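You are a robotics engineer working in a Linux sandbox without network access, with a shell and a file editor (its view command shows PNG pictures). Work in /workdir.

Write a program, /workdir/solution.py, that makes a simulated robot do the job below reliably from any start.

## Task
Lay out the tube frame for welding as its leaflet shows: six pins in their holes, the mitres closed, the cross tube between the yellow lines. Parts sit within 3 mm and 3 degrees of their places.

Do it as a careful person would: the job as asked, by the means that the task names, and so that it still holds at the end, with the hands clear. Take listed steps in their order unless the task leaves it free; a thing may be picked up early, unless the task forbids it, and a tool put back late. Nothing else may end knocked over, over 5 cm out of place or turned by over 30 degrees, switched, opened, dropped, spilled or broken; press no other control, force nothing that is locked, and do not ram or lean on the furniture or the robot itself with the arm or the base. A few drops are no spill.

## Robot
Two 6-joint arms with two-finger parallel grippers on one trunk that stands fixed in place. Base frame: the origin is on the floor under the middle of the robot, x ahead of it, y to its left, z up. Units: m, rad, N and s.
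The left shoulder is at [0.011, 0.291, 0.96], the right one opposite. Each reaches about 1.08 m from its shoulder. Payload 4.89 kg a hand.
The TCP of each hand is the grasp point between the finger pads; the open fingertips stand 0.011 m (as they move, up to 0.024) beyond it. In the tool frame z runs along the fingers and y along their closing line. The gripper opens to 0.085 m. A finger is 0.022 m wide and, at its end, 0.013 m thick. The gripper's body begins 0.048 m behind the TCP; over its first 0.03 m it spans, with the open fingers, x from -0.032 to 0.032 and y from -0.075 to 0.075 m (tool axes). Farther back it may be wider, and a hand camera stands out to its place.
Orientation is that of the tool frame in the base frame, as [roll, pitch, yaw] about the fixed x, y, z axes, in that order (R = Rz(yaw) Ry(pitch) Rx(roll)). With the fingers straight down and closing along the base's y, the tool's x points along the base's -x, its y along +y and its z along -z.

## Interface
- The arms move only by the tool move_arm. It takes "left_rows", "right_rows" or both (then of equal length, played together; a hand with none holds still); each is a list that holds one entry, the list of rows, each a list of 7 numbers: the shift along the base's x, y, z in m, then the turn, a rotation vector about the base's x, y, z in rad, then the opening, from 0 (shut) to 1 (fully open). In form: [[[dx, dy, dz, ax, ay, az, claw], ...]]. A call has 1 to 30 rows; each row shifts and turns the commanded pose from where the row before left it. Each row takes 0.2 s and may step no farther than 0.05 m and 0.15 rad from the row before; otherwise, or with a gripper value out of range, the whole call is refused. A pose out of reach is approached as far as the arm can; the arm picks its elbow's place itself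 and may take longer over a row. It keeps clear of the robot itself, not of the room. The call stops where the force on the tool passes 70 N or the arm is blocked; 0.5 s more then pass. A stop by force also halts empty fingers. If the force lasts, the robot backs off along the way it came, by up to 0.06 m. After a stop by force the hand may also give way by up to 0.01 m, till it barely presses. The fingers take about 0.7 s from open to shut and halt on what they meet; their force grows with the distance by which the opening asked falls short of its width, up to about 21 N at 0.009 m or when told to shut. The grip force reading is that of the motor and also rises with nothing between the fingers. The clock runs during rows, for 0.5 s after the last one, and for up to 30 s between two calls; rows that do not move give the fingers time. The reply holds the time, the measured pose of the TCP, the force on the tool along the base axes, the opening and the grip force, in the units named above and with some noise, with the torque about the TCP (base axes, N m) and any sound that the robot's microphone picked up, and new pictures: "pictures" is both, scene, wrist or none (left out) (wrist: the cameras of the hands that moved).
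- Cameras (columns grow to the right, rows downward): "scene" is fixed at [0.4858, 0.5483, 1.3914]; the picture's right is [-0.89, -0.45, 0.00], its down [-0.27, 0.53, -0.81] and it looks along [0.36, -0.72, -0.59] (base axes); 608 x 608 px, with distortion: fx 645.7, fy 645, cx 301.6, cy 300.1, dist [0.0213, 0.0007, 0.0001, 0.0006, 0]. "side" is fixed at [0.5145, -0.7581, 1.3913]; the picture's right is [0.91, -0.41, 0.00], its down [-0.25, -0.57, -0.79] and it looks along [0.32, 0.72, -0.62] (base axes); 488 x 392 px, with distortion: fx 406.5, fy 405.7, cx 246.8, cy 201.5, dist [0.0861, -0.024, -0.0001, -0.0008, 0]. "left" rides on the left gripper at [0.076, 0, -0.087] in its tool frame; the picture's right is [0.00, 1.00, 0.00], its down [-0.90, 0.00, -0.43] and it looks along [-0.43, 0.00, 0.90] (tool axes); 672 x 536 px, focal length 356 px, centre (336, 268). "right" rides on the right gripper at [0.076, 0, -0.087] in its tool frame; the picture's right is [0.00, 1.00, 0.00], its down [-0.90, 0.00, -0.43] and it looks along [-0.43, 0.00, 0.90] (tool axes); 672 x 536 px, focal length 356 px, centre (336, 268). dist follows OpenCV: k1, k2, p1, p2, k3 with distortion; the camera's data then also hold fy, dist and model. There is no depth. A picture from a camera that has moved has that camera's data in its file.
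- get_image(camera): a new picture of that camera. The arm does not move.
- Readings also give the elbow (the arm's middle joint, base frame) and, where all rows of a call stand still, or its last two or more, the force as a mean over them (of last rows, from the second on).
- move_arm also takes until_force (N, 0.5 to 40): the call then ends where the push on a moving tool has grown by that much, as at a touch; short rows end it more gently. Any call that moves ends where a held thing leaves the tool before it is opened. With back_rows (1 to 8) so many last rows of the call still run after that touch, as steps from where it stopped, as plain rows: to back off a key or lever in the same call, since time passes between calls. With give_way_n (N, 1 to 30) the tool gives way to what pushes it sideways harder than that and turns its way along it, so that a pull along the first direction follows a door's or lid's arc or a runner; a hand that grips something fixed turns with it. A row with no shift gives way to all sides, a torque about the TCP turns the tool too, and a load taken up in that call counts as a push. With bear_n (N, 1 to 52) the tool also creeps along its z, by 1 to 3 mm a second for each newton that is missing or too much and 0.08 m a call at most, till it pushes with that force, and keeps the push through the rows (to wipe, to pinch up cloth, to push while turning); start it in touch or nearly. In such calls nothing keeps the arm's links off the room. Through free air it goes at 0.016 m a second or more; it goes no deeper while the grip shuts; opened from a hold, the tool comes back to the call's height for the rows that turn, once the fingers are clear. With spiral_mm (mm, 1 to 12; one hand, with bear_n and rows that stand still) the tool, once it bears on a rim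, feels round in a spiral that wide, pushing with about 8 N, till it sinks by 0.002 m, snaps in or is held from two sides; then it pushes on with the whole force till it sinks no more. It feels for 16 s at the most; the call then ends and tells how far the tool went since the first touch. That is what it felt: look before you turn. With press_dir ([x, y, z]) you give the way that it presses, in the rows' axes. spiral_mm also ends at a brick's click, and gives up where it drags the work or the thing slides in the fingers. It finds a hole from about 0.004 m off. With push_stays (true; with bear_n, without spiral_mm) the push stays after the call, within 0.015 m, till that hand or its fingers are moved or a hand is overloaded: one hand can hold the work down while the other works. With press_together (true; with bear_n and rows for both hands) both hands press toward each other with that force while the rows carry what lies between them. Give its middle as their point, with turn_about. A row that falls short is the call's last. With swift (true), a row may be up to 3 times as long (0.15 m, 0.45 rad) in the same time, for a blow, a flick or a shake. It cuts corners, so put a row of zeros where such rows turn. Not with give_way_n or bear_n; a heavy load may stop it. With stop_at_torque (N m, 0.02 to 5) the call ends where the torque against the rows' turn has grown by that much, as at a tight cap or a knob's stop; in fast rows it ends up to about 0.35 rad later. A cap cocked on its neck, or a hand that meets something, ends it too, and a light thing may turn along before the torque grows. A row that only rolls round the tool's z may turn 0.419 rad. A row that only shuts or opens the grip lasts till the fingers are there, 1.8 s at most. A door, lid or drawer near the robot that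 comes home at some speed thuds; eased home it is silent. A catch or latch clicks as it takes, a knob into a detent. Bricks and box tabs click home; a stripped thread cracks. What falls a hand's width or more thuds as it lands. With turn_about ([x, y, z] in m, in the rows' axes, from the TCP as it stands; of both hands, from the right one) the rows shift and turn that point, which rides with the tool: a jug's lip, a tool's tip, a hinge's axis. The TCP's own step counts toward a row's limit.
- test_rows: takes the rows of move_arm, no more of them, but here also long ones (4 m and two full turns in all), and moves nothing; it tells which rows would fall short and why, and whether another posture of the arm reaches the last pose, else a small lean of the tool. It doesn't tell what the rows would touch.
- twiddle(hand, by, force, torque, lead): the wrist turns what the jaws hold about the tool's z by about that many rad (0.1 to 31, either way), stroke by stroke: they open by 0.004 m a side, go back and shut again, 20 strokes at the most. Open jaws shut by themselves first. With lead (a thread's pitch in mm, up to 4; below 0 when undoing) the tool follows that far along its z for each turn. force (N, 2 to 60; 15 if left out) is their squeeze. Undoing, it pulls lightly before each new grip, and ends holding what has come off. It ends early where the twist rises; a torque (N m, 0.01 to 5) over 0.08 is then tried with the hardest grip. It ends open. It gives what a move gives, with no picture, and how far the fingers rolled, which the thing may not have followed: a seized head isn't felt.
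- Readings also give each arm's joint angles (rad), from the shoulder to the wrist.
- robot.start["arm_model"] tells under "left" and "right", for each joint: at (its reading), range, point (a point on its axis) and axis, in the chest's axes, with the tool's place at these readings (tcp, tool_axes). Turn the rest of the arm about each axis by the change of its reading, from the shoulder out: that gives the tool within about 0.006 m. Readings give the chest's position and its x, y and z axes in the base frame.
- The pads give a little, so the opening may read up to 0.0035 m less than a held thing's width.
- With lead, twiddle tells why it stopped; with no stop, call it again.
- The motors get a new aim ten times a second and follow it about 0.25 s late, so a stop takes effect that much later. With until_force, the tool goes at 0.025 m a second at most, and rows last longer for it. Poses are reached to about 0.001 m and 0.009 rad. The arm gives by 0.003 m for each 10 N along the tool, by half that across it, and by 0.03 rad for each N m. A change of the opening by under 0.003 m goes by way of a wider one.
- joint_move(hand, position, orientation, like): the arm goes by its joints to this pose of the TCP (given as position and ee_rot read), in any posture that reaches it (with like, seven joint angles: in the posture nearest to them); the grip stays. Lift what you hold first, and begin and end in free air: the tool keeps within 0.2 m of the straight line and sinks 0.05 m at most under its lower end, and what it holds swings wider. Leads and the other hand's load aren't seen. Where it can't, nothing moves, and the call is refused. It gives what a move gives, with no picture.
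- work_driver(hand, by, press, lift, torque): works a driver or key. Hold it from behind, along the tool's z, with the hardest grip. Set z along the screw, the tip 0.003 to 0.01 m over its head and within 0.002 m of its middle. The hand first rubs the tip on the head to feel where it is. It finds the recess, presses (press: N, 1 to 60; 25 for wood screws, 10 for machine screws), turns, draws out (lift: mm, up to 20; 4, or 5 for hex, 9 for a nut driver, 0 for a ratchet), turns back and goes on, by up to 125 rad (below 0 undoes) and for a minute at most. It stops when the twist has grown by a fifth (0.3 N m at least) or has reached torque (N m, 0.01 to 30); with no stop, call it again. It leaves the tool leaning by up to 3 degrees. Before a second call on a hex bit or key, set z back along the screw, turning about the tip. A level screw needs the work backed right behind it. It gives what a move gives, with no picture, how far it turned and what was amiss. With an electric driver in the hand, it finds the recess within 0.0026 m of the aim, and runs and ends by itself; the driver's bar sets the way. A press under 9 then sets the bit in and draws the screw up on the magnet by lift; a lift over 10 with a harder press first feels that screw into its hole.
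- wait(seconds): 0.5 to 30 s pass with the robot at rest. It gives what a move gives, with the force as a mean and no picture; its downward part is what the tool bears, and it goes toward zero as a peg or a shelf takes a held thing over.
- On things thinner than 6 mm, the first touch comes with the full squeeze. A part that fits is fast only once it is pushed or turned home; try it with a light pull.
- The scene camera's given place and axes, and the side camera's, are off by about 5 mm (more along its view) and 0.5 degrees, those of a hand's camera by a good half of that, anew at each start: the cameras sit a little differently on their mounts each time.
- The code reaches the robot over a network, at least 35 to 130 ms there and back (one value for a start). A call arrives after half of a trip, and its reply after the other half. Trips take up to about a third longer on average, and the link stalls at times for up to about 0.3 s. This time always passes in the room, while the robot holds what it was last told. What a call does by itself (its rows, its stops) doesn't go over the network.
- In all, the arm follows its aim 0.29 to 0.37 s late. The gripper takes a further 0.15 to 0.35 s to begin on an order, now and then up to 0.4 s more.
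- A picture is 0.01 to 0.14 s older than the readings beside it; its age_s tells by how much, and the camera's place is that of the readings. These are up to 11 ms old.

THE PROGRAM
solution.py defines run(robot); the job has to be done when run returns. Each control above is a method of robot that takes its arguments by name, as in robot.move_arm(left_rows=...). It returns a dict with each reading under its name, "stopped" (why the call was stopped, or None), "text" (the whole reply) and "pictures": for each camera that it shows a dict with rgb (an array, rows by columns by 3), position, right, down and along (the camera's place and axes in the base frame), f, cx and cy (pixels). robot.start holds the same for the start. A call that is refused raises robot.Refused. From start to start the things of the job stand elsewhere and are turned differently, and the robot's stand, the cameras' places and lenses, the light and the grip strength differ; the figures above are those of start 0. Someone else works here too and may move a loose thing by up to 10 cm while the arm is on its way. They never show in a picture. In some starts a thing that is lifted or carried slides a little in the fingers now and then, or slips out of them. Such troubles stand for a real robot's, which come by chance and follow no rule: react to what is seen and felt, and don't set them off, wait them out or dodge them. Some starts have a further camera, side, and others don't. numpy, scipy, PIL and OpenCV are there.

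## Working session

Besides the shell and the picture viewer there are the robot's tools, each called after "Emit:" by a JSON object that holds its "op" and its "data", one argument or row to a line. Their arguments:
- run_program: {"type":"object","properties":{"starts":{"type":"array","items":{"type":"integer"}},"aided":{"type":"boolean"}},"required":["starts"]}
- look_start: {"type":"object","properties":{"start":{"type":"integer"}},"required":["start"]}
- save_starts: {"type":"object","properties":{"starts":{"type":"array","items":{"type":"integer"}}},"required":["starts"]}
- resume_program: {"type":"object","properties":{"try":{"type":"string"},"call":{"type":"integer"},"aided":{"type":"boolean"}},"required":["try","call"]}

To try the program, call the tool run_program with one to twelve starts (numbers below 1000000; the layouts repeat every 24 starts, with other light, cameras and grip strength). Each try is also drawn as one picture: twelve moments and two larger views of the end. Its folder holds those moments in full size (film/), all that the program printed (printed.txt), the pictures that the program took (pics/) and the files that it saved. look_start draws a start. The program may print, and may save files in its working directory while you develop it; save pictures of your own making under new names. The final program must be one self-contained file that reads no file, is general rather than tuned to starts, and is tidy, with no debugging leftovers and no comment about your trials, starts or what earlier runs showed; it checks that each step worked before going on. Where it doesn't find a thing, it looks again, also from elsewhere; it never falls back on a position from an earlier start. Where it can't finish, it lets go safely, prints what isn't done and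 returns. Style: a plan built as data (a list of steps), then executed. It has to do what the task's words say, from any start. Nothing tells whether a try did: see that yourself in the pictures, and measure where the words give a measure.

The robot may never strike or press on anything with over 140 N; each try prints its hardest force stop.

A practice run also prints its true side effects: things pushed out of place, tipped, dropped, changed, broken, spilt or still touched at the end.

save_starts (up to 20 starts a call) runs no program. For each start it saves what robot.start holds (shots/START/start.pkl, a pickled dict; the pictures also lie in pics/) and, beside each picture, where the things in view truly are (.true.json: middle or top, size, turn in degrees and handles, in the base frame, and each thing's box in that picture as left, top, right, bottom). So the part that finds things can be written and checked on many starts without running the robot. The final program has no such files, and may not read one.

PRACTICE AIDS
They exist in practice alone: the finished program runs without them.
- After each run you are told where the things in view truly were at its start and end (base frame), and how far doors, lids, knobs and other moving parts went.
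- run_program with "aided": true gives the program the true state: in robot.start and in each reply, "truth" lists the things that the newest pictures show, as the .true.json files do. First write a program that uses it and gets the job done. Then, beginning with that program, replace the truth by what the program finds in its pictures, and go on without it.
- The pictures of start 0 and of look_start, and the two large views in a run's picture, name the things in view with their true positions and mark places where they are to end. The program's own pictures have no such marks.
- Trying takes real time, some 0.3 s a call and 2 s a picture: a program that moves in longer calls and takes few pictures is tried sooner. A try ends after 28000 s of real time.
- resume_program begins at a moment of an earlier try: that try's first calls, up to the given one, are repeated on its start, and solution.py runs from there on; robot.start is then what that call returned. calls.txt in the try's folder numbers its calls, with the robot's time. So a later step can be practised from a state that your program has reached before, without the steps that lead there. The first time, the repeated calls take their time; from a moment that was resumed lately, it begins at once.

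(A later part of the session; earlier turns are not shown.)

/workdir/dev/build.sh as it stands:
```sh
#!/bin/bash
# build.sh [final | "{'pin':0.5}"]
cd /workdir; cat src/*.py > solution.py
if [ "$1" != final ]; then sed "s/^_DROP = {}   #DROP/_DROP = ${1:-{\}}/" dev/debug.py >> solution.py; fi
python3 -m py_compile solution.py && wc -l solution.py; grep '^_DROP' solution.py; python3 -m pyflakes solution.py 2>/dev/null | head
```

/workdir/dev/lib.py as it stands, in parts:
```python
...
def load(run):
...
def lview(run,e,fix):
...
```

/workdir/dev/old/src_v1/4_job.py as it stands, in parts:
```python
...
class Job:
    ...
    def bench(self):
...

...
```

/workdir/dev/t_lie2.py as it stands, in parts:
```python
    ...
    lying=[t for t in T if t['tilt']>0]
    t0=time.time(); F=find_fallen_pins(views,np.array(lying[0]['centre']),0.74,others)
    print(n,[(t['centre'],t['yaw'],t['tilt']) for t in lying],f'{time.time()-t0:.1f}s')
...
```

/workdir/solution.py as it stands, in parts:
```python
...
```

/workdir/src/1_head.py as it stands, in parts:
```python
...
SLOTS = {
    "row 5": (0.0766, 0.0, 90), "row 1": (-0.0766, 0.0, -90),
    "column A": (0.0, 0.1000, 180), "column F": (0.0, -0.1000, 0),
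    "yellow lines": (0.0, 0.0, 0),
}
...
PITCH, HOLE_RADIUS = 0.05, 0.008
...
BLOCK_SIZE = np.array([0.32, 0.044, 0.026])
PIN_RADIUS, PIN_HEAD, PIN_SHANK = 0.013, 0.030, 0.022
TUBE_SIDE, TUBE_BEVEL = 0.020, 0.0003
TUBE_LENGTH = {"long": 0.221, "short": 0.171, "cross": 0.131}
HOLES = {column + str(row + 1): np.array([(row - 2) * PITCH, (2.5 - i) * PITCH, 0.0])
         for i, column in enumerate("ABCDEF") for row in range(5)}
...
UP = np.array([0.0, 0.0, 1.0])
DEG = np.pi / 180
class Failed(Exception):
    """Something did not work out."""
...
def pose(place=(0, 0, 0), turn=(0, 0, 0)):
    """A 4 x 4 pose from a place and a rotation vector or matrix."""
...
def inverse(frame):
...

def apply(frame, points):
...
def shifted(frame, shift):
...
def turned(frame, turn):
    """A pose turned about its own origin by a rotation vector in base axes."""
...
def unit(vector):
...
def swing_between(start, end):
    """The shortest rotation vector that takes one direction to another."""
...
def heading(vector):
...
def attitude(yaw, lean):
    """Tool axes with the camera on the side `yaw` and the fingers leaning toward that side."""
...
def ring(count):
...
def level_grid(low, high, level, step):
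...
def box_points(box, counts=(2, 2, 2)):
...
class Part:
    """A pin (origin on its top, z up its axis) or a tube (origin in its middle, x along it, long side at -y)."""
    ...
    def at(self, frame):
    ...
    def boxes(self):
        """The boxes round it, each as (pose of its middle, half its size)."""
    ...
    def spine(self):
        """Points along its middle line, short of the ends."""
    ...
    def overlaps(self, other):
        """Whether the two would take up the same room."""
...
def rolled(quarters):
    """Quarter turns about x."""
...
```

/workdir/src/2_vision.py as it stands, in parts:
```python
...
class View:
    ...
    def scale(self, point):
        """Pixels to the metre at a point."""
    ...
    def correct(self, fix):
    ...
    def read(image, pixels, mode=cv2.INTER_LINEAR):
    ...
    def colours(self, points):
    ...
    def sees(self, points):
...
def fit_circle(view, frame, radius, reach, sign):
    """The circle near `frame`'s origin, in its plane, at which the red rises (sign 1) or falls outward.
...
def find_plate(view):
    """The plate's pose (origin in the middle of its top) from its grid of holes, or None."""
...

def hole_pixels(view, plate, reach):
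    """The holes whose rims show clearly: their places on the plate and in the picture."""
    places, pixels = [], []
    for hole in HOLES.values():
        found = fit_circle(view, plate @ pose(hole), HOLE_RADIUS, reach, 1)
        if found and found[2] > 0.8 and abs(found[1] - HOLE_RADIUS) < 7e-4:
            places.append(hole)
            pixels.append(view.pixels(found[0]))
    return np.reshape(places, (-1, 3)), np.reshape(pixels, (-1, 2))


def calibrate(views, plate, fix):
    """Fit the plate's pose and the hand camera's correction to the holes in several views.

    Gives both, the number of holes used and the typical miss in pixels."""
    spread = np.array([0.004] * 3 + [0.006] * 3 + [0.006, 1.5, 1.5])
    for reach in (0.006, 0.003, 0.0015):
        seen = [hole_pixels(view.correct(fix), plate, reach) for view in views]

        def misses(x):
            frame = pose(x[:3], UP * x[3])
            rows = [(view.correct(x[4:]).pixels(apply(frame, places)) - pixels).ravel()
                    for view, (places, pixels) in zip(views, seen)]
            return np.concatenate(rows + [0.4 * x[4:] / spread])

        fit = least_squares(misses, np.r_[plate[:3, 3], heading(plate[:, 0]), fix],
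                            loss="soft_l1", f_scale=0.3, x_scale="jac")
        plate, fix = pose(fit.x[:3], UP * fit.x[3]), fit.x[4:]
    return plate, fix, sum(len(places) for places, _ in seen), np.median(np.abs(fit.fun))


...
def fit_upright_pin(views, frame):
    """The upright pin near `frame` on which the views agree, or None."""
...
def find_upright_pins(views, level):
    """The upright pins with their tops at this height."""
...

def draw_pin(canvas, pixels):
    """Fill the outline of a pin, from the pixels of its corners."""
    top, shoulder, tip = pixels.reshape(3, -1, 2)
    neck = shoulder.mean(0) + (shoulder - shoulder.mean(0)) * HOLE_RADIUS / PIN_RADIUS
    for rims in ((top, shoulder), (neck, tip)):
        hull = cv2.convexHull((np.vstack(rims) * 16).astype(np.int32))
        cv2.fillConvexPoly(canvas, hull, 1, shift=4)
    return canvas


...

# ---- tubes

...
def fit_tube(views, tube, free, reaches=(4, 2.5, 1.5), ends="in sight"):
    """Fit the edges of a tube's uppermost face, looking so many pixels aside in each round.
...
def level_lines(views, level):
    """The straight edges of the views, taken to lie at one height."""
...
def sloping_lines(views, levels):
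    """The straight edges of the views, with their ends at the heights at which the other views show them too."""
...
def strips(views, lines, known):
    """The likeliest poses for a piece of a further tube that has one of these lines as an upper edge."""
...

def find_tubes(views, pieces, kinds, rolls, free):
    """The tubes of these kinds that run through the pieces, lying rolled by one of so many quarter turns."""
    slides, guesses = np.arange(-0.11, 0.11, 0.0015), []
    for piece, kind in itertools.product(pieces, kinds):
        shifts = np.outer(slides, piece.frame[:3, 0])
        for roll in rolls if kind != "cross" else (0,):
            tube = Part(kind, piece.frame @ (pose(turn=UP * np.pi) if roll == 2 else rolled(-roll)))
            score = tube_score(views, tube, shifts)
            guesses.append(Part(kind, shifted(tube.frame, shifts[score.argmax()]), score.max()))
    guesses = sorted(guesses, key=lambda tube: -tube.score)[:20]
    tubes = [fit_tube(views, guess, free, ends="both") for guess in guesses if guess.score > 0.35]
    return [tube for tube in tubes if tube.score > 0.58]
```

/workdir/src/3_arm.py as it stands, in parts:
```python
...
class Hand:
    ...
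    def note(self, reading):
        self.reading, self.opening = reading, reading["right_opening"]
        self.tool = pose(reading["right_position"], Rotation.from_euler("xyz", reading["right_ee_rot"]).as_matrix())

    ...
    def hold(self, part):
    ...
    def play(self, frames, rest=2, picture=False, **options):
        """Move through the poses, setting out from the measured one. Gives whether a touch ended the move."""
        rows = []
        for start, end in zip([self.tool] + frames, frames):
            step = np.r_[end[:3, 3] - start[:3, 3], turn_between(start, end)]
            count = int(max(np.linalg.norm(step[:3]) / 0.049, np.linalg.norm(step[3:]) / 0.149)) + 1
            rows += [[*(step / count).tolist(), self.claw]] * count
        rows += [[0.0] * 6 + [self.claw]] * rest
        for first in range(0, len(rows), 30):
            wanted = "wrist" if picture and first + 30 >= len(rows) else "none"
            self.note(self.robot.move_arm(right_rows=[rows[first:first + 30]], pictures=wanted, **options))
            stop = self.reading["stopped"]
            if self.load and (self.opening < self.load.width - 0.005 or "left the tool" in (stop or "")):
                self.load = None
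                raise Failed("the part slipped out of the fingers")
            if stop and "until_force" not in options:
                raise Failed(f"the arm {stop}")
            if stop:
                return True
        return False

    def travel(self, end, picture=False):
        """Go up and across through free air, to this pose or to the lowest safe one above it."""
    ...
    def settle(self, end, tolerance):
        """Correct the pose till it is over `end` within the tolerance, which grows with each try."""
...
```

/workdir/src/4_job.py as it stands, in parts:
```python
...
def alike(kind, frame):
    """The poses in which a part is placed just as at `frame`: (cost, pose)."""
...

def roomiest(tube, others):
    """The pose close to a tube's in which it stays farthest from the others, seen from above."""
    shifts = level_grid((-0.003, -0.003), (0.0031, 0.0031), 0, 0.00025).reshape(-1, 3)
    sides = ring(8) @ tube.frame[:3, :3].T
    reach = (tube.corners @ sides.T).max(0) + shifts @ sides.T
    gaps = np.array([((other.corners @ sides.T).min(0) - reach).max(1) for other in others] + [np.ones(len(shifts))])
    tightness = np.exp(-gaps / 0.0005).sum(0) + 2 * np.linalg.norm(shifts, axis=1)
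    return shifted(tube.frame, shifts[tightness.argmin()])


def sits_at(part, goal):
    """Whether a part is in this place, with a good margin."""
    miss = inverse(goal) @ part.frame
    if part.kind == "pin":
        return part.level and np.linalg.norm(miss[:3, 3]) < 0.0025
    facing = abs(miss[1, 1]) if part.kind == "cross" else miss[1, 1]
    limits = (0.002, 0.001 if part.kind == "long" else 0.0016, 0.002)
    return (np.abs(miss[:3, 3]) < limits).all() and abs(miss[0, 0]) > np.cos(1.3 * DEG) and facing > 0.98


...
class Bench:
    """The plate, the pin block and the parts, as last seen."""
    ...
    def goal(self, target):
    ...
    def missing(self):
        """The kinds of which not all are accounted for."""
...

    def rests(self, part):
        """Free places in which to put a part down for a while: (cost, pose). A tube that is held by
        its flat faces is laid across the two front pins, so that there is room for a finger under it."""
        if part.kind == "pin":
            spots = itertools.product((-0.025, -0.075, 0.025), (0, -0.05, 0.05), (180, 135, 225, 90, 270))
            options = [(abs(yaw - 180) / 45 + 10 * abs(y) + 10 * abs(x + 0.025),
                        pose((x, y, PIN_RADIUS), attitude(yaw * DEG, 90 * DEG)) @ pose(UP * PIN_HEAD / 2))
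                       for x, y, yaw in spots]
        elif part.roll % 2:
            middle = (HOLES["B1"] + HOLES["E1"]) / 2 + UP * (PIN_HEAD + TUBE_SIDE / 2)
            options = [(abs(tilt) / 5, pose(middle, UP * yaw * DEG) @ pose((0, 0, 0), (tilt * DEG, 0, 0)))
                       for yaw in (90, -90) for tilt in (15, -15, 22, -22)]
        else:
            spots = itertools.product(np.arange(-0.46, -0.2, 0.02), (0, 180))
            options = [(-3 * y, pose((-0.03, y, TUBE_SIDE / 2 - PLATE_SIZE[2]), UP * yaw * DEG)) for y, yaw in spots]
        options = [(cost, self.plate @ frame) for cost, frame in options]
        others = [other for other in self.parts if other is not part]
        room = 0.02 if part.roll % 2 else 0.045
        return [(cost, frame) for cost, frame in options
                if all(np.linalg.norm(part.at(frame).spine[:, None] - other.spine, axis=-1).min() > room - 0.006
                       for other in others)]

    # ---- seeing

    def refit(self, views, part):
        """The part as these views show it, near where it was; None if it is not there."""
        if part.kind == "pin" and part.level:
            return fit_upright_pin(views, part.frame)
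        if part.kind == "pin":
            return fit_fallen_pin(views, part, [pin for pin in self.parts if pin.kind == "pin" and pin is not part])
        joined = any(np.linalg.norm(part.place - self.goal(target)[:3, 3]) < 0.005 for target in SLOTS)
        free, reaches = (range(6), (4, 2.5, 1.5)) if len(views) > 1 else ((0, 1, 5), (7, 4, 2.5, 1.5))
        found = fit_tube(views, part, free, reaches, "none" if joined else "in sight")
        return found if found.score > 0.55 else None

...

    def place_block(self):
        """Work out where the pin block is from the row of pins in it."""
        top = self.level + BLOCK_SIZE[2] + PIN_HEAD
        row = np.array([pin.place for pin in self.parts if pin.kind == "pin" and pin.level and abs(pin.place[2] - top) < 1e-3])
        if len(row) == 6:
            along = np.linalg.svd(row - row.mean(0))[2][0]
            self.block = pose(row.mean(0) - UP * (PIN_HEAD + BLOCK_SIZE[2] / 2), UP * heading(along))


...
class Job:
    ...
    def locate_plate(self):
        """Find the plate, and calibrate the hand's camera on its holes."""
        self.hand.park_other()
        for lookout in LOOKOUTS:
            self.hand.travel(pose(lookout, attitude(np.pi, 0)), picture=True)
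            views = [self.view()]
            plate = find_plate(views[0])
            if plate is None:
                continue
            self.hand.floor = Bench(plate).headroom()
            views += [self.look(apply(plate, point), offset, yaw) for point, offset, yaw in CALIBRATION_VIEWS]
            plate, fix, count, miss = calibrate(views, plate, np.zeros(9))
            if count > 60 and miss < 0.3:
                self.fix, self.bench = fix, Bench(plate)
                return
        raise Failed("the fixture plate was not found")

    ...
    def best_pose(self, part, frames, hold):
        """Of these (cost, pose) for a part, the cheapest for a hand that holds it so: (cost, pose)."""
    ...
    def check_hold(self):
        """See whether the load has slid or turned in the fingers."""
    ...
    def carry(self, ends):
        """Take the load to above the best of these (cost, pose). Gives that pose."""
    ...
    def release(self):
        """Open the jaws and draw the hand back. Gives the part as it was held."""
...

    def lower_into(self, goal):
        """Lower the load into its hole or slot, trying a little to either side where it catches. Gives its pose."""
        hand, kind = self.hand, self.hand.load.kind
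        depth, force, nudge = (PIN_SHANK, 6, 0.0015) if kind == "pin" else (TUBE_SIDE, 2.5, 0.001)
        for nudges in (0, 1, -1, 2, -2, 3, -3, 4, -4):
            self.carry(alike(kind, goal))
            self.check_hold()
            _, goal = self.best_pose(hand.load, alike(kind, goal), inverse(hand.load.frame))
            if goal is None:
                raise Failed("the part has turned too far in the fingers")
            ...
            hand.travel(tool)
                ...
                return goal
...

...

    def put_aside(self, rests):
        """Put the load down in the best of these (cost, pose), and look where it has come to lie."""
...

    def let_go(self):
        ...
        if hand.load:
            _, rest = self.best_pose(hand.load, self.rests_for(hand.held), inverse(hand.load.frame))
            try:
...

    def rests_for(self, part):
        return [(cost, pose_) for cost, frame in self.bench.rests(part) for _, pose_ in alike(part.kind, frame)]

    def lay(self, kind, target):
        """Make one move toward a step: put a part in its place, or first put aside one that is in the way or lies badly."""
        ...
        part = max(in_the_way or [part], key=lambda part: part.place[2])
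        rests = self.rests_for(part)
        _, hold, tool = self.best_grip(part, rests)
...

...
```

Emit:
{"op": "resume_program", "data": {
  "try": "011_start5",
  "call": 28
}}

```text
start 5: the program ran to its end; ended at 166 s after 27 calls; force stops 0; side effects: none; picture: runs/012_start5/film.png
truly, at the start (base frame, m): locating pin middle [0.958, -0.104, 0.77], turned -92.0 degrees; locating pin middle [0.955, -0.158, 0.77], turned -92.0 degrees; locating pin middle [0.953, -0.212, 0.77], turned -92.0 degrees; locating pin middle [0.951, -0.266, 0.77], turned -92.0 degrees; locating pin middle [0.949, -0.32, 0.77], turned -92.0 degrees; locating pin middle [0.946, -0.374, 0.77], turned -92.0 degrees; long mitred tube middle [0.751, -0.151, 0.75], turned -173.0 degrees; short mitred tube middle [0.78, -0.215, 0.75], turned 179.0 degrees; short mitred tube middle [0.799, -0.316, 0.75], turned 4.0 degrees; long mitred tube middle [0.72, -0.399, 0.75], turned 8.0 degrees; cross tube middle [0.752, -0.272, 0.75], turned -1.0 degrees
truly, at the end (base frame, m): locating pin middle [0.686, 0.16, 0.786], turned -76.0 degrees; locating pin middle [0.955, -0.158, 0.77], turned -92.0 degrees; locating pin middle [0.953, -0.212, 0.77], turned -92.0 degrees; locating pin middle [0.951, -0.266, 0.77], turned -92.0 degrees; locating pin middle [0.949, -0.32, 0.77], turned -92.0 degrees; locating pin middle [0.946, -0.374, 0.77], turned -92.0 degrees; long mitred tube middle [0.751, -0.151, 0.75], turned -173.0 degrees; short mitred tube middle [0.78, -0.215, 0.75], turned 179.0 degrees; short mitred tube middle [0.799, -0.316, 0.75], turned 4.0 degrees; long mitred tube middle [0.72, -0.399, 0.75], turned 8.0 degrees; cross tube middle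 [0.752, -0.272, 0.75], turned -1.0 degrees; new roll middle [0.766, 0.405, 0.758], turned -90.0 degrees; roll board middle [0.801, 0.405, 0.75], turned -90.0 degrees; new roll middle [0.846, 0.405, 0.758], turned -90.0 degrees; rusty roll middle [0.804, 0.584, 0.809], turned -90.0 degrees
 now the measured one
   up 127.5 [684.9 158.5 839.9] [ 3.129 -0.662  0.359] [-0.7, 0.1, -1.7] 0.0255 None
(0, 0.0035) spiral above 128.7 [685.5 163.3 837.4] [ 3.129 -0.662  0.359] [-0.4, -0.6, -1.5] 0.0255 None
t: 135.3
left_position: [0.4212, 0.45, 1.1014]
left_ee_rot: [3.141, 0.0, -3.142]
left_wrist_force: [0.4, 0.1, 0.1]
left_mean force: [-0.05, 0.08, 0.02]
left_ft_torque: [0.0, 0.0, 0.0]
left_opening: 0.0854
left_finger_force: 0.1
left_joint angles: [-0.463, -0.374, 0.0, 1.976, 1.602, 1.571, -0.463]
left_elbow: [-0.0754, 0.3452, 1.3534]
right_position: [0.6852, 0.16, 0.8113]
right_ee_rot: [3.135, -0.
   -> 135.3 [685.2 160.  811.3] [ 3.135 -0.649  0.358] [0.9, 0.6, 0.9] 0.0255 stopped in row 3 (right hand): it sank and bears again, or is held from two sides; the commanded pose is now the measured one
   up 136.6 [686.2 160.9 839.6] [ 3.135 -0.649  0.358] [-0.5, 0.5, -0.7] 0.0255 None
(-0.004, 0) spiral above 137.8 [681.3 159.2 838.2] [ 3.135 -0.649  0.358] [0.9, -0.4, -1.0] 0.0255 None
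t: 150.1
left_position: [0.4212, 0.45, 1.1015]
left_ee_rot: [3.141, 0.0, -3.142]
left_wrist_force: [0.3, 0.1, -0.6]
left_mean force: [0.08, 0.06, 0.0]
left_ft_torque: [-0.02, 0.0, -0.02]
left_opening: 0.0854
left_finger_force: 0.1
left_joint angles: [-0.463, -0.374, 0.0, 1.976, 1.602, 1.571, -0.463]
left_elbow: [-0.0733, 0.3448, 1.3545]
right_position: [0.6849, 0.1593, 0.8109]
right_ee_rot: [-3.12
   -> 150.1 [684.9 159.3 810.9] [-3.129 -0.688  0.343] [-1.5, -0.5, -0.4] 0.0255 stopped in row 3 (right hand): it sank and bears again, or is held from two sides; the commanded pose is now the measured one
   up 151.4 [685.7 159.5 839.9] [-3.129 -0.688  0.343] [-0.9, -0.2, -1.7] 0.0255 None
(0.003, -0.003) spiral above 152.7 [687.8 156.  837.8] [-3.129 -0.688  0.343] [0.2, -0.8, -1.4] 0.0255 None
t: 158.3
left_position: [0.4212, 0.45, 1.1015]
left_ee_rot: [3.141, 0.0, -3.142]
left_wrist_force: [0.3, 0.2, 0.3]
left_mean force: [0.14, 0.02, -0.03]
left_ft_torque: [-0.01, 0.02, 0.0]
left_opening: 0.0854
left_finger_force: 0.1
left_joint angles: [-0.463, -0.374, 0.0, 1.976, 1.602, 1.571, -0.463]
left_elbow: [-0.0743, 0.3431, 1.3559]
right_position: [0.6845, 0.1588, 0.8107]
right_ee_rot: [-3.12
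   -> 158.3 [684.5 158.8 810.7] [-3.126 -0.695  0.342] [-1.3, 0.0, 0.2] 0.0255 stopped in row 3 (right hand): it sank and bears again, or is held from two sides; the commanded pose is now the measured one
   up 159.6 [686.7 158.4 839.9] [-3.126 -0.695  0.342] [-0.1, -0.2, -2.3] 0.0255 None
```

```bash
cd /workdir; grep -v "^left_\|^right_\|^t:" runs/012_start5/printed.txt | cut -c1-200
```

```text
(0, 0) plain above 87.2 [685.  159.5 837.7] [ 3.134 -0.612  0.353] [-0.2, 0.4, -1.3] 0.026 None
   -> 89.5 [684.5 160.1 812.2] [ 3.135 -0.618  0.351] [0.7, -3.7, 7.9] 0.026 None
   up 90.8 [683.2 159.9 834. ] [ 3.135 -0.613  0.353] [0.1, 0.3, -1.4] 0.026 None
(0.0015, 0) plain above 92.0 [687.2 160.  838.8] [ 3.135 -0.613  0.353] [0.3, -0.5, -1.1] 0.026 None
   -> 94.1 [685.7 160.2 812.2] [ 3.135 -0.613  0.353] [0.0, 1.1, 0.0] 0.026 stopped in row 2 (right hand): the force on the tool changed by as much as was asked; the commanded pose now lies on the row
   up 95.4 [687.5 161.3 839.3] [ 3.135 -0.613  0.353] [-0.1, -0.6, -1.0] 0.026 None
(0, 0.0025) plain above 96.7 [686.2 162.5 838.7] [ 3.135 -0.613  0.353] [-0.3, 0.3, -1.5] 0.026 None
   -> 99.1 [685.2 160.  811.9] [ 3.131 -0.623  0.353] [0.7, 0.1, -0.9] 0.026 stopped in row 3 (right hand): the force on the tool changed by as much as was asked; the commanded pose now lies on the ro
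   up 100.4 [685.4 162.4 840.5] [ 3.133 -0.621  0.352] [-0.3, 0.5, -0.7] 0.026 None
(0, 0) spiral above 101.6 [685.4 158.7 838.2] [ 3.133 -0.621  0.352] [-0.1, -0.2, -1.4] 0.026 None
   -> 110.9 [684.1 159.9 812.3] [ 3.129 -0.644  0.359] [-0.7, 0.0, -1.4] 0.026 stopped in row 3 (right hand): it sank and bears again, or is held from two sides; the commanded pose is now the measured
   up 112.2 [683.5 158.9 838.3] [ 3.127 -0.644  0.362] [0.1, 0.1, -1.9] 0.026 None
(0.002, 0) spiral above 113.5 [687.9 159.7 838.8] [ 3.127 -0.644  0.362] [-0.3, -1.1, -1.4] 0.026 None
   -> 126.2 [684.4 159.4 811.4] [ 3.129 -0.662  0.359] [0.1, -0.2, 0.2] 0.0255 stopped in row 3 (right hand): it sank and bears again, or is held from two sides; the commanded pose is now the measured
   up 127.5 [684.9 158.5 839.9] [ 3.129 -0.662  0.359] [-0.7, 0.1, -1.7] 0.0255 None
(0, 0.0035) spiral above 128.7 [685.5 163.3 837.4] [ 3.129 -0.662  0.359] [-0.4, -0.6, -1.5] 0.0255 None
   -> 135.3 [685.2 160.  811.3] [ 3.135 -0.649  0.358] [0.9, 0.6, 0.9] 0.0255 stopped in row 3 (right hand): it sank and bears again, or is held from two sides; the commanded pose is now the measured 
   up 136.6 [686.2 160.9 839.6] [ 3.135 -0.649  0.358] [-0.5, 0.5, -0.7] 0.0255 None
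(-0.004, 0) spiral above 137.8 [681.3 159.2 838.2] [ 3.135 -0.649  0.358] [0.9, -0.4, -1.0] 0.0255 None
   -> 150.1 [684.9 159.3 810.9] [-3.129 -0.688  0.343] [-1.5, -0.5, -0.4] 0.0255 stopped in row 3 (right hand): it sank and bears again, or is held from two sides; the commanded pose is now the measur
   up 151.4 [685.7 159.5 839.9] [-3.129 -0.688  0.343] [-0.9, -0.2, -1.7] 0.0255 None
(0.003, -0.003) spiral above 152.7 [687.8 156.  837.8] [-3.129 -0.688  0.343] [0.2, -0.8, -1.4] 0.0255 None
   -> 158.3 [684.5 158.8 810.7] [-3.126 -0.695  0.342] [-1.3, 0.0, 0.2] 0.0255 stopped in row 3 (right hand): it sank and bears again, or is held from two sides; the commanded pose is now the measured
   up 159.6 [686.7 158.4 839.9] [-3.126 -0.695  0.342] [-0.1, -0.2, -2.3] 0.0255 None
```

```bash
cd /workdir
python3 - <<'E'
def sub(p,a,b):
    s=open(p).read(); assert s.count(a)==1,(p,a,s.count(a)); open(p,'w').write(s.replace(a,b))
V='src/2_vision.py'; J='src/4_job.py'; A='src/3_arm.py'; H='src/1_head.py'
sub(H,'''HOLES = {column''','''YELLOW_LINES = [((-0.13, y - 0.003, 0), (0.13, y + 0.003, 0)) for y in (-0.0125, 0.0125)]
HOLES = {column''')
# ---- calibration
sub(V,'''def hole_pixels(view, plate, reach):
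    """The holes whose rims show clearly: their places on the plate and in the picture."""
    places, pixels = [], []
    for hole in HOLES.values():
        found = fit_circle(view, plate @ pose(hole), HOLE_RADIUS, reach, 1)
''','''def hole_pixels(view, plate, reach):
    """The holes whose rims show clearly: their places on the plate and in the picture."""
    shifts = level_grid((-0.016, -0.016), (0.016, 0.016), 0, 0.0005).reshape(-1, 1, 3)
    insides = np.vstack([hole + ring(8) * 0.9 * HOLE_RADIUS for hole in HOLES.values()])
    plate = shifted(plate, shifts[view.colours(apply(plate, insides) + shifts)[..., 0].sum(1).argmin(), 0])
    places, pixels = [], []
    for hole in HOLES.values():
        found = fit_circle(view, plate @ pose(hole), HOLE_RADIUS, reach, 1)
''')
sub(V,'''    Gives both, the number of holes used and the typical miss in pixels."""''','''    Gives both, and whether every view agrees with them."""''')
sub(V,'''def calibrate(views, plate, fix):''','''def calibrate(views, plate):''')
sub(V,'''    spread = np.array([0.004] * 3 + [0.006] * 3 + [0.006, 1.5, 1.5])
    for reach in (0.006, 0.003, 0.0015):
        seen = [hole_pixels(view.correct(fix), plate, reach) for view in views]

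        def misses(x):
            frame = pose(x[:3], UP * x[3])
            rows = [(view.correct(x[4:]).pixels(apply(frame, places)) - pixels).ravel()
                    for view, (places, pixels) in zip(views, seen)]
            return np.concatenate(rows + [0.4 * x[4:] / spread])

        fit = least_squares(misses, np.r_[plate[:3, 3], heading(plate[:, 0]), fix],
                            loss="soft_l1", f_scale=0.3, x_scale="jac")
        plate, fix = pose(fit.x[:3], UP * fit.x[3]), fit.x[4:]
    return plate, fix, sum(len(places) for places, _ in seen), np.median(np.abs(fit.fun))
''','''    fix, spread = np.zeros(9), np.array([0.004] * 3 + [0.006] * 3 + [0.006, 1.5, 1.5])

    def misses(x):
        return [(view.correct(x[4:]).pixels(apply(pose(x[:3], UP * x[3]), places)) - pixels).ravel()
                for view, (places, pixels) in zip(views, seen)]

    for reach in (0.006, 0.004, 0.002):
        seen = [hole_pixels(view.correct(fix), plate, reach) for view in views]
        x = least_squares(lambda x: np.concatenate(misses(x) + [0.4 * x[4:] / spread]),
                          np.r_[plate[:3, 3], heading(plate[:, 0]), fix], loss="soft_l1", f_scale=0.3, x_scale="jac").x
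        plate, fix = pose(x[:3], UP * x[3]), x[4:]
    return plate, fix, all(len(row) >= 12 and np.median(np.abs(row)) < 0.7 for row in misses(x))
''')
sub(J,'''            plate, fix, count, miss = calibrate(views, plate, np.zeros(9))
            if count > 60 and miss < 0.3:''','''            plate, fix, agreed = calibrate(views, plate)
            if agreed:''')
E
cd dev; cat > t_cal2.py <<'E'
from lib import *
for run in sys.argv[1:]:
    st,L=load(run)
    n=[i for i,e in enumerate(L) if e.get('note')=='locate_plate'][0]
    es=[e for e in L[:n] if 'right' in e.get('pictures',{})][:8]
    views=[lview(run,e,np.zeros(9)) for e in es]
    t0=time.time(); plate=find_plate(views[0]); t1=time.time()
    for off in ((0,0,0),(0.006,-0.006,0.01)):
        p,fix,ok=calibrate([v.correct(np.zeros(9)) for v in views],shifted(plate,off))
        print(run,p[:3,3]*1000,round(np.degrees(heading(p[:,0])),2),ok,f'{t1-t0:.1f} {time.time()-t1:.1f}')
E
python3 t_cal2.py 011_start3 011_start5 010_start{1,2,3,4,6,7,8}
```

```text
011_start3 [786.1268  84.9999 781.6356] 0.0 True 4.2 9.5
011_start3 [786.1267  84.9998 781.6352] 0.0 True 4.2 22.9
011_start5 [785.8525  84.9402 781.9744] 0.08 True 5.5 8.5
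011_start5 [785.8526  84.9402 781.9746] 0.08 True 5.5 18.2
010_start1 [785.9578 -14.9441 781.8748] 0.03 True 4.4 9.4
010_start1 [785.9575 -14.9442 781.8735] 0.03 True 4.4 19.8
010_start2 [785.9271  84.9983 782.2431] 0.03 True 4.5 8.1
010_start2 [785.9269  84.9983 782.2434] 0.03 True 4.5 16.8
010_start3 [785.9915  84.9702 782.2191] 0.07 True 4.4 9.1
010_start3 [785.9915  84.9701 782.2193] 0.07 True 4.4 18.4
010_start4 [786.0581  85.0037 781.8229] 0.05 True 4.2 7.9
010_start4 [786.058   85.0038 781.8234] 0.05 True 4.2 17.8
010_start6 [786.0895  85.0002 781.8872] 0.06 True 3.9 7.2
010_start6 [786.0894  85.0001 781.8877] 0.06 True 3.9 15.6
010_start7 [786.0044  34.985  781.8983] -0.03 True 4.1 9.4
010_start7 [786.0044  34.9849 781.8982] -0.03 True 4.1 18.5
010_start8 [786.0923  85.0608 781.811 ] -0.01 True 4.2 9.8
010_start8 [786.0924  85.0606 781.8111] -0.01 True 4.2 18.7
```

```bash
cd /workdir; cat > dev/sub.py <<'E'
def sub(p,a,b):
    s=open(p).read(); assert s.count(a)==1,(p,a,s.count(a)); open(p,'w').write(s.replace(a,b))
def between(p,a,b,new):
    """replace from the start of a up to (not including) b"""
    s=open(p).read(); assert s.count(a)==1,(p,a,s.count(a)); i=s.index(a); j=s.index(b,i+1) if b else len(s); open(p,'w').write(s[:i]+new+s[j:])
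V='/workdir/src/2_vision.py'; J='/workdir/src/4_job.py'; A='/workdir/src/3_arm.py'; H='/workdir/src/1_head.py'
E
cd dev; python3 - <<'E'
from sub import *
between(V,'def draw_pin(','# ---- tubes','''def still_stands(views, pin):
    """Whether the views show brass where an upright pin's head should be."""
    points = apply(pin.frame, np.vstack([ring(12) * 0.008 - UP * depth for depth in (0.002, 0.015)]))
    seen = sum(view.sees(points).sum() for view in views)
    return sum(view.read(view.brass, view.pixels(points)).sum() for view in views) > 0.5 * seen


def fill_hull(canvas, pixels, value):
    cv2.fillConvexPoly(canvas, cv2.convexHull((pixels * 16).astype(np.int32)), value, shift=4)


def pin_outline(size, pixels):
    """A square mask of a pin, from the pixels of its corners."""
    top, shoulder, tip = pixels.reshape(3, -1, 2)
    neck = shoulder.mean(0) + (shoulder - shoulder.mean(0)) * HOLE_RADIUS / PIN_RADIUS
    canvas = np.zeros((size, size), np.uint8)
    for rims in ((top, shoulder), (neck, tip)):
        fill_hull(canvas, np.vstack(rims), 1)
    return canvas


def outline_matcher(views, near, yellows):
    """A function that tells, from 0 to 1, how well a pin's outline matches the brass near a place.

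    `yellows` holds the corners of other things of that colour, which are left out of account."""
    size, windows = 160, []
    for view in views:
        zoom = size / (0.1 * view.scale(near))
        corner = view.pixels(near) - size / 2 / zoom
        grid = corner + np.stack(np.meshgrid(np.arange(size), np.arange(size)), -1) / zoom
        free = (view.read(view.open, grid) > 0.5).astype(np.uint8)
        brass = view.read(view.brass, grid)
        brass = cv2.morphologyEx(brass, cv2.MORPH_CLOSE, cv2.getStructuringElement(cv2.MORPH_ELLIPSE, (9, 9)))
        for corners in yellows:
            fill_hull(free, (view.pixels(corners) - corner) * zoom, 0)
        windows.append((view, corner, zoom, free, brass * free))

    def match(pin):
        both = either = 1e-6
        for view, corner, zoom, free, brass in windows:
            inside = pin_outline(size, (view.pixels(pin.corners) - corner) * zoom) & free
            shared = brass[inside > 0].sum()
            both, either = both + shared, either + inside.sum() + brass.sum() - shared
        return both / either

    return match


def fit_fallen_pin(views, pin, yellows, flat):
    """A pin in any attitude near where it was thought to be, or None. With `flat` its height and tilt are kept."""
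    head = pin.boxes[0][0]
    match = outline_matcher(views, head[:3, 3] - 0.005 * head[:3, 2], yellows)
    moves = np.eye(6)[[0, 1, 5]]
    if not flat:
        moves = np.vstack([moves, np.eye(6)[2], np.r_[0, 0, 0, unit(np.cross(UP, head[:3, 2]))]])

    def moved(x):
        change = x @ moves * np.repeat([0.003, 0.15], 3)
        return pin.at(turned(shifted(head, change[:3]), change[3:]) @ pose(UP * PIN_HEAD / 2))

    x = np.zeros(len(moves))
    for size in (1, -0.4):
        simplex = x + size * np.eye(len(x) + 1, len(x), -1)
        x = minimize(lambda x: -match(moved(x)), x, method="Nelder-Mead",
                     options={"initial_simplex": simplex, "xatol": 0.03, "fatol": 1e-3}).x
    found = Part("pin", moved(x).frame, match(moved(x)))
    return found if found.score > 0.55 else None


def find_fallen_pins(views, spot, bench, yellows):
    """The pins that lie or stand in any way within 0.3 m of a spot and show whole in two views at least."""
    levels = bench + np.arange(0.01, 0.11, 0.005)
    grid = np.stack([level_grid(spot - 0.3, spot + 0.3, level, 0.005) for level in levels])
    brass = np.sort([view.read(cv2.GaussianBlur(view.brass, (0, 0), 0.007 * view.scale(spot)), view.pixels(grid))
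                     for view in views], 0)
    brass = 0.8 * brass[-2] + 0.2 * brass[0]
    pins = []
    for place in grid[(brass == ndimage.maximum_filter(brass, 7)) & (brass > 0.5)]:
        if any(np.ptp(corners[:, 2]) > 0 and np.linalg.norm(place - corners.mean(0)) < 0.022 for corners in yellows):
            continue
        match = outline_matcher(views, place, yellows)
        guesses = [Part("pin", pose(place, attitude(yaw * DEG, lean * DEG)) @ pose(UP * 0.021))
                   for lean in (3, 30, 60, 90, 120, 150, 177) for yaw in range(0, 360, 20)]
        guesses = sorted(guesses, key=match)[-2:]
        guesses += [pin.at(pin.frame @ pose(-UP * (PIN_HEAD + PIN_SHANK), (np.pi, 0, 0))) for pin in guesses]
        fitted = filter(None, (fit_fallen_pin(views, guess, yellows, flat=False) for guess in guesses))
        pins += sorted(fitted, key=lambda pin: pin.score)[-1:]
    return [pin for pin in pins if sum(view.sees(pin.corners).mean() > 0.9 for view in views) > 1]


''')
between(J,'    def refit(self, views, part):','    def place_block(self)','''    def yellows(self, but=None):
        """The corners of the yellow lines and of the known pins."""
        lines = [apply(self.plate, box_points(line)) for line in YELLOW_LINES]
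        return lines + [part.corners for part in self.parts if part.kind == "pin" and part is not but]

    def refit(self, views, part):
        """The part as these views show it, at the height and tilt that it had; None if it is not there."""
        if part.kind == "pin" and not part.level:
            return fit_fallen_pin(views, part, self.yellows(part), flat=True)
        if part.kind == "pin":
            return fit_upright_pin(views, part.frame)
        joined = any(np.linalg.norm(part.place - self.goal(target)[:3, 3]) < 0.005 for target in SLOTS)
        reaches = (4, 2.5, 1.5) if len(views) > 1 else (7, 4, 2.5, 1.5)
        found = fit_tube(views, part, (0, 1, 5), reaches, "none" if joined else "in sight")
        return found if found.score > 0.55 else None

    def rested(self, views, part):
        """The part, laid exactly level if it is about level on the bench, the plate or the pins."""
        middle = part.boxes[0][0]
        if part.kind == "pin":
            tilt = swing_between(middle[:3, 2], middle[:3, 2] * [1, 1, 0])
        else:
            tilt = swing_between((middle @ rolled(part.roll))[:3, 2], UP)
        gaps = np.array([self.level, self.plate[2, 3], self.plate[2, 3] + PIN_HEAD]) + part.width / 2 - middle[2, 3]
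        gap = gaps[np.abs(gaps).argmin()]
        if np.linalg.norm(tilt) > 20 * DEG or abs(gap) > 0.005:
            return part
        flat = self.refit(views, part.at(shifted(turned(middle, tilt), UP * gap) @ inverse(middle) @ part.frame))
        return flat if flat and flat.score > part.score - 0.04 else part

    def add(self, views, found):
        for part in sorted(found, key=lambda part: -part.score):
            if part.kind in self.missing() and not any(part.overlaps(other) for other in self.parts):
                self.parts.append(self.rested(views, part))

    def recheck(self, views):
        """Follow the known parts in these views, and forget those that are gone."""
        for part in list(self.parts):
            seeing = [view for view in views if view.sees(part.spine).mean() > 0.7 and view.scale(part.place) > 600]
            standing = part.kind == "pin" and part.level
            if len(seeing) < 2 or standing and still_stands(seeing, part):
                continue
            found = None if standing else self.refit(seeing, part)
            self.parts.remove(part)
            self.parts += [found] if found else []

    def update(self, views, spot):
        """Check the known parts that these views show, then look in them for the missing ones."""
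        self.recheck(views)
        if "pin" in self.missing():
            for level in (self.level + BLOCK_SIZE[2], self.plate[2, 3]):
                self.add(views, find_upright_pins(views, level + PIN_HEAD))
            self.place_block()
        if "pin" in self.missing():
            self.add(views, find_fallen_pins(views, spot, self.level, self.yellows()))
        for level in (self.level, self.plate[2, 3], None):
            kinds = [kind for kind in self.missing() if kind != "pin"]
            if not kinds:
                break
            if level is None:
                lines = sloping_lines(views, self.level + TUBE_SIDE + np.arange(-0.003, 0.09, 0.003))
            else:
                lines = level_lines(views, level + TUBE_SIDE)
            pieces = strips(views, lines, [tube for tube in self.parts if tube.kind != "pin"])
            self.add(views, find_tubes(views, pieces, kinds, range(6) if level is None else (0, 1, 5)))

''')
sub(V,'''def find_tubes(views, pieces, kinds, rolls, free):
    """The tubes of these kinds that run through the pieces, lying rolled by one of so many quarter turns."""''','''def find_tubes(views, pieces, kinds, free):
    """The tubes of these kinds that run through the pieces, with any face uppermost."""''')
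sub(V,'''for roll in rolls if kind != "cross" else (0,):''','''for roll in (0, 2, 1, -1) if kind != "cross" else (0,):''')
E
sed -i 's/others=\[Part(.pin.,pose(np.array(t\[.centre.\])+UP\*0.026)) for t in T if t\[.tilt.\]==0\]/B=Bench(plate); B.parts=[Part("pin",pose(np.array(t["centre"])+UP*0.026)) for t in T if t["tilt"]==0]; others=B.yellows()/; s/draw_pin(np.zeros((200,200),.u1.),/pin_outline(200,/; s/0.74,others)/0.74,others); F=F+[B.rested(views,p) for p in F]/' t_lie2.py; python3 t_lie2.py
```

```text
136 [([0.718, 0.011, 0.795], -90.0, 91)] 2.1s
     [0.7181 0.0111 0.7932] 0.2 92.5 0.88
     [0.7172 0.0111 0.795 ] 1.8 90.0 0.87
253 [([0.771, 0.085, 0.795], -90.0, 90)] 1.8s
     [0.7718 0.0852 0.7934] -0.5 95.1 0.93
     [0.7707 0.0843 0.795 ] -2.2 90.0 0.93
273 [([0.717, 0.018, 0.795], 91.0, 91)] 1.8s
     [0.7166 0.0181 0.7941] 179.0 87.7 0.88
     [0.7165 0.0179 0.795 ] 179.0 90.0 0.88
476 [([0.984, 0.051, 0.753], -89.0, 90)] 2.1s
     [0.9865 0.051  0.7502] -177.3 83.7 0.88
     [0.9845 0.0506 0.753 ] -179.1 90.0 0.86
481 [([0.984, 0.051, 0.753], -89.0, 90)] 3.7s
     [0.9854 0.0516 0.7517] -175.9 83.1 0.9
     [0.985  0.0512 0.753 ] -177.0 90.0 0.88
488 [([0.984, 0.051, 0.753], -89.0, 90)] 2.7s
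     [0.9849 0.0506 0.7509] -178.4 87.6 0.88
     [0.9841 0.0503 0.753 ] -177.8 90.0 0.87
625 [([0.734, -0.039, 0.793], -132.0, 82), ([0.984, 0.051, 0.753], -89.0, 90)] 1.4s
     [ 0.7344 -0.0392  0.7916] -41.0 82.9 0.88
     [ 0.7342 -0.0392  0.795 ] -41.5 90.0 0.85
751 [([0.771, 0.085, 0.795], -90.0, 90), ([0.984, 0.051, 0.753], -89.0, 90)] 2.5s
     [0.771  0.0849 0.794 ] -1.4 90.3 0.91
     [0.7708 0.0843 0.795 ] -1.6 90.0 0.9
```

```bash
cd /workdir/dev; python3 - <<'E'
from sub import *
sub(J,'''        middle = part.boxes[0][0]
        if part.kind == "pin":
            tilt = swing''','''        if part.level:
            return part
        middle = part.boxes[0][0]
        if part.kind == "pin":
            tilt = swing''')
between(J,'def roomiest(','def sits_at(','''def roomiest(tube, others):
    """The pose close to a tube's in which it keeps best clear of the others, seen from above."""
    shifts, options = level_grid((-0.006, -0.006), (0.0061, 0.0061), 0, 0.00025).reshape(-1, 3), []
    for angle in np.arange(-5, 6) * DEG:
        askew = tube.at(turned(tube.frame, UP * angle))
        sides = np.vstack([ring(8) @ part.frame[:3, :3].T for part in (tube, askew)])
        reach = (askew.corners @ sides.T).max(0) + shifts @ sides.T
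        costs = 2 * np.linalg.norm(shifts, axis=1) + 0.1 * abs(angle)
        for other in others:
            costs += np.exp(-((other.corners @ sides.T).min(0) - reach).max(1) / 0.0006)
        options.append((costs.min(), shifted(askew.frame, shifts[costs.argmin()])))
    return min(options, key=lambda option: option[0])[1]


''')
sub(J,'''np.linalg.norm(miss[:3, 3]) < 0.0025''','''np.linalg.norm(miss[:3, 3]) < 0.003''')
sub(J,'''limits = (0.002, 0.001 if part.kind == "long" else 0.0016, 0.002)''','''limits = (0.0023, 0.0013 if part.kind == "long" else 0.0018, 0.002)''')
sub(A,'''        self.tool = pose(reading["right_position"]''','''        self.lift = reading.get("right_mean force", reading["right_wrist_force"])[2]
        self.torque = np.array(reading["right_ft_torque"])
        self.tool = pose(reading["right_position"]''')
between(J,'    def lower_into(self, goal):','    def put_aside(','''    def seat_pin(self, goal):
        """Push the held pin into its hole, feeling round for it if need be. Gives whether it went in."""
        hand = self.hand
        tool = goal @ inverse(hand.load.frame)
        above = shifted(tool, UP * (PIN_SHANK + 0.006))
        if not hand.play([above], until_force=6):
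            hand.settle(above, 0.0007)
            hand.play([shifted(tool, -UP * 0.008)], until_force=12)
        if hand.tool[2, 3] > tool[2, 3] + 0.6 * PIN_SHANK:
            hand.play([], rest=3, bear_n=12, spiral_mm=7, press_dir=(-UP).tolist())
        for force in (12, 20):
            if hand.tool[2, 3] > tool[2, 3] + 0.6 * PIN_SHANK:
                return False
            hand.play([shifted(hand.tool, -UP * 0.02)], until_force=force)
            if hand.tool[2, 3] < tool[2, 3] + 0.002:
                break
        return True

    def seat_tube(self, goal):
        """Lower the held tube into its slot, moving it away from an end that catches. Gives whether it went in."""
        hand = self.hand
        entry = roomiest(hand.load.at(goal), self.bench.parts)
        tool, height, aside = entry @ inverse(hand.load.frame), PIN_HEAD + 0.010, 0.0
        hand.play([shifted(tool, UP * height)], until_force=4)
        hand.settle(shifted(tool, UP * height), 0.0007)
        lift, torque = hand.lift, hand.torque
        for _ in range(30):
            caught = hand.lift > lift + 1.1
            if hand.tool[2, 3] < tool[2, 3] + (0.008 if caught else 0.002):
                hand.play([shifted(hand.tool, -UP * 0.014)], until_force=8)
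                return True
            if caught:
                aside += 0.0008 * np.sign((hand.torque - torque) @ entry[:3, 1])
            else:
                height -= 0.003
            if abs(aside) > 0.005:
                break
            hand.play([shifted(tool, UP * height + aside * entry[:3, 0])], rest=3)
        return False

    def true_up(self, goal):
        """Slide the held tube, which lies on the plate, to its exact place."""
        hand = self.hand
        hand.play([], picture=True)
        held = hand.held
        lying = turned(held.frame, swing_between(held.frame[:3, 2], goal[:3, 2]))
        lying = held.at(shifted(lying, UP * (goal[2, 3] - lying[2, 3])))
        hand.hold(fit_tube([self.view()], lying, (0, 1, 5), (7, 4, 2.5, 1.5)))
        hand.settle(goal @ inverse(hand.load.frame), 0.0004)

    def put(self, goal):
        """Put the load in its place, and see that it is there."""
        hand, kind = self.hand, self.hand.load.kind
        seat = self.seat_pin if kind == "pin" else self.seat_tube
        for _ in range(3):
            self.carry(alike(kind, goal))
            self.check_hold()
            _, goal = self.best_pose(hand.load, alike(kind, goal), inverse(hand.load.frame))
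            if goal is None:
                raise Failed("the part has turned too far in the fingers")
            hand.travel(goal @ inverse(hand.load.frame))
            if seat(goal):
                break
        else:
            raise Failed("the part does not go in")
        if kind != "pin":
            self.true_up(goal)
        part = self.release().at(goal)
        found = self.bench.refit([self.view()], part)
        self.bench.parts.append(found or part)
        if not found or not sits_at(found, goal):
            raise Failed("the part does not sit where it should")

''')
sub(A,'''            if stop and "until_force" not in options:''','''            if stop and not options:''')
E
cat > t_room.py <<'E'
from lib import *
B=Bench(pose((0.786,0.085,0.782)))
for k,t in PLAN:
    g=B.goal(t)
    if k!='pin':
        t0=time.time(); e=roomiest(Part(k,g),B.parts); m=inverse(g)@e
        tube=Part(k,e); sides=ring(360)
        gaps=sorted(((o.corners@sides.T).min(0)-(tube.corners@sides.T).max(0)).max()*1000 for o in B.parts)
        print(t,m[:2,3]*1000,np.degrees(heading(m[:,0])).round(1),np.round(gaps[:3],1),round(time.time()-t0,2))
    B.parts.append(Part(k,g))
E
python3 t_room.py
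```

```text
row 5 [0. 4.] 0.0 [ 4.4  4.4 20.3] 0.05
row 1 [0. 4.] 0.0 [ 4.4  4.4 20.3] 0.06
column A [ 6.  -4.5] -5.0 [2.2 2.4 3. ] 0.06
column F [ 6.  -4.5] -5.0 [2.2 2.4 3. ] 0.07
yellow lines [0. 0.] 0.0 [ 1.1  1.1 60.7] 0.08
```

```bash
cd /workdir/dev; python3 - <<'E'
from sub import *
sub(J,'''        for force in (12, 20):
            if hand.tool[2, 3] > tool[2, 3] + 0.6 * PIN_SHANK:
                return False
            hand.play([shifted(hand.tool, -UP * 0.02)], until_force=force)
            if hand.tool[2, 3] < tool[2, 3] + 0.002:
                break
        return True
''','''        for force in (12, 20):
            if 0.0015 < hand.tool[2, 3] - tool[2, 3] < 0.6 * PIN_SHANK:
                hand.play([shifted(hand.tool, -UP * 0.02)], until_force=force)
        return hand.tool[2, 3] < tool[2, 3] + 0.008
''')
between(J,'    def rests(self, part):','    # ---- seeing','''    def rests(self, part):
        """Free places in which to put a part down for a while: (cost, pose). A tube that lies on its side
        is laid across the two front pins, so that there is room for a finger under it."""
        if part.kind == "pin":
            spots = itertools.product((-0.025, -0.075, 0.025), (0, -0.05, 0.05), (180, 135, 225, 90, 270))
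            options = [(abs(yaw - 180) / 45 + 10 * abs(y) + 10 * abs(x + 0.025),
                        pose((x, y, PIN_RADIUS), attitude(yaw * DEG, 90 * DEG)) @ pose(UP * PIN_HEAD / 2))
                       for x, y, yaw in spots]
        elif part.roll % 2:
            middle = (HOLES["B1"] + HOLES["E1"]) / 2 + UP * (PIN_HEAD + TUBE_SIDE / 2)
            options = [(abs(tilt) / 5, pose(middle, UP * yaw * DEG) @ pose(turn=(tilt * DEG, 0, 0)))
                       for yaw in (90, -90) for tilt in (15, -15, 22, -22)]
        else:
            spots = itertools.product(np.arange(-0.46, -0.2, 0.02), (0, 180))
            options = [(-3 * y, pose((-0.03, y, TUBE_SIDE / 2 - PLATE_SIZE[2]), UP * yaw * DEG)) for y, yaw in spots]
        options = [(cost, self.plate @ frame) for cost, frame in options]
        unturned = [(cost + 20, pose(frame[:3, 3] + UP * 0.01, part.frame[:3, :3])) for cost, frame in options]
        others = np.vstack([other.spine for other in self.parts if other is not part] + [np.zeros(3)])
        room = 0.014 if part.roll % 2 else 0.039
        return [(cost, same) for cost, frame in options + unturned for _, same in alike(part.kind, frame)
                if np.linalg.norm(part.at(frame).spine[:, None] - others, axis=-1).min() > room]

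''')
between(J,'    def rests_for(self, part):','    def lay(self','')
s=open(J).read().replace('self.rests_for(hand.held)','self.bench.rests(hand.held)').replace('self.rests_for(part)','bench.rests(part)'); open(J,'w').write(s)
E
cd ..; dev/build.sh
```

```text
1397 solution.py
_DROP = {}
```

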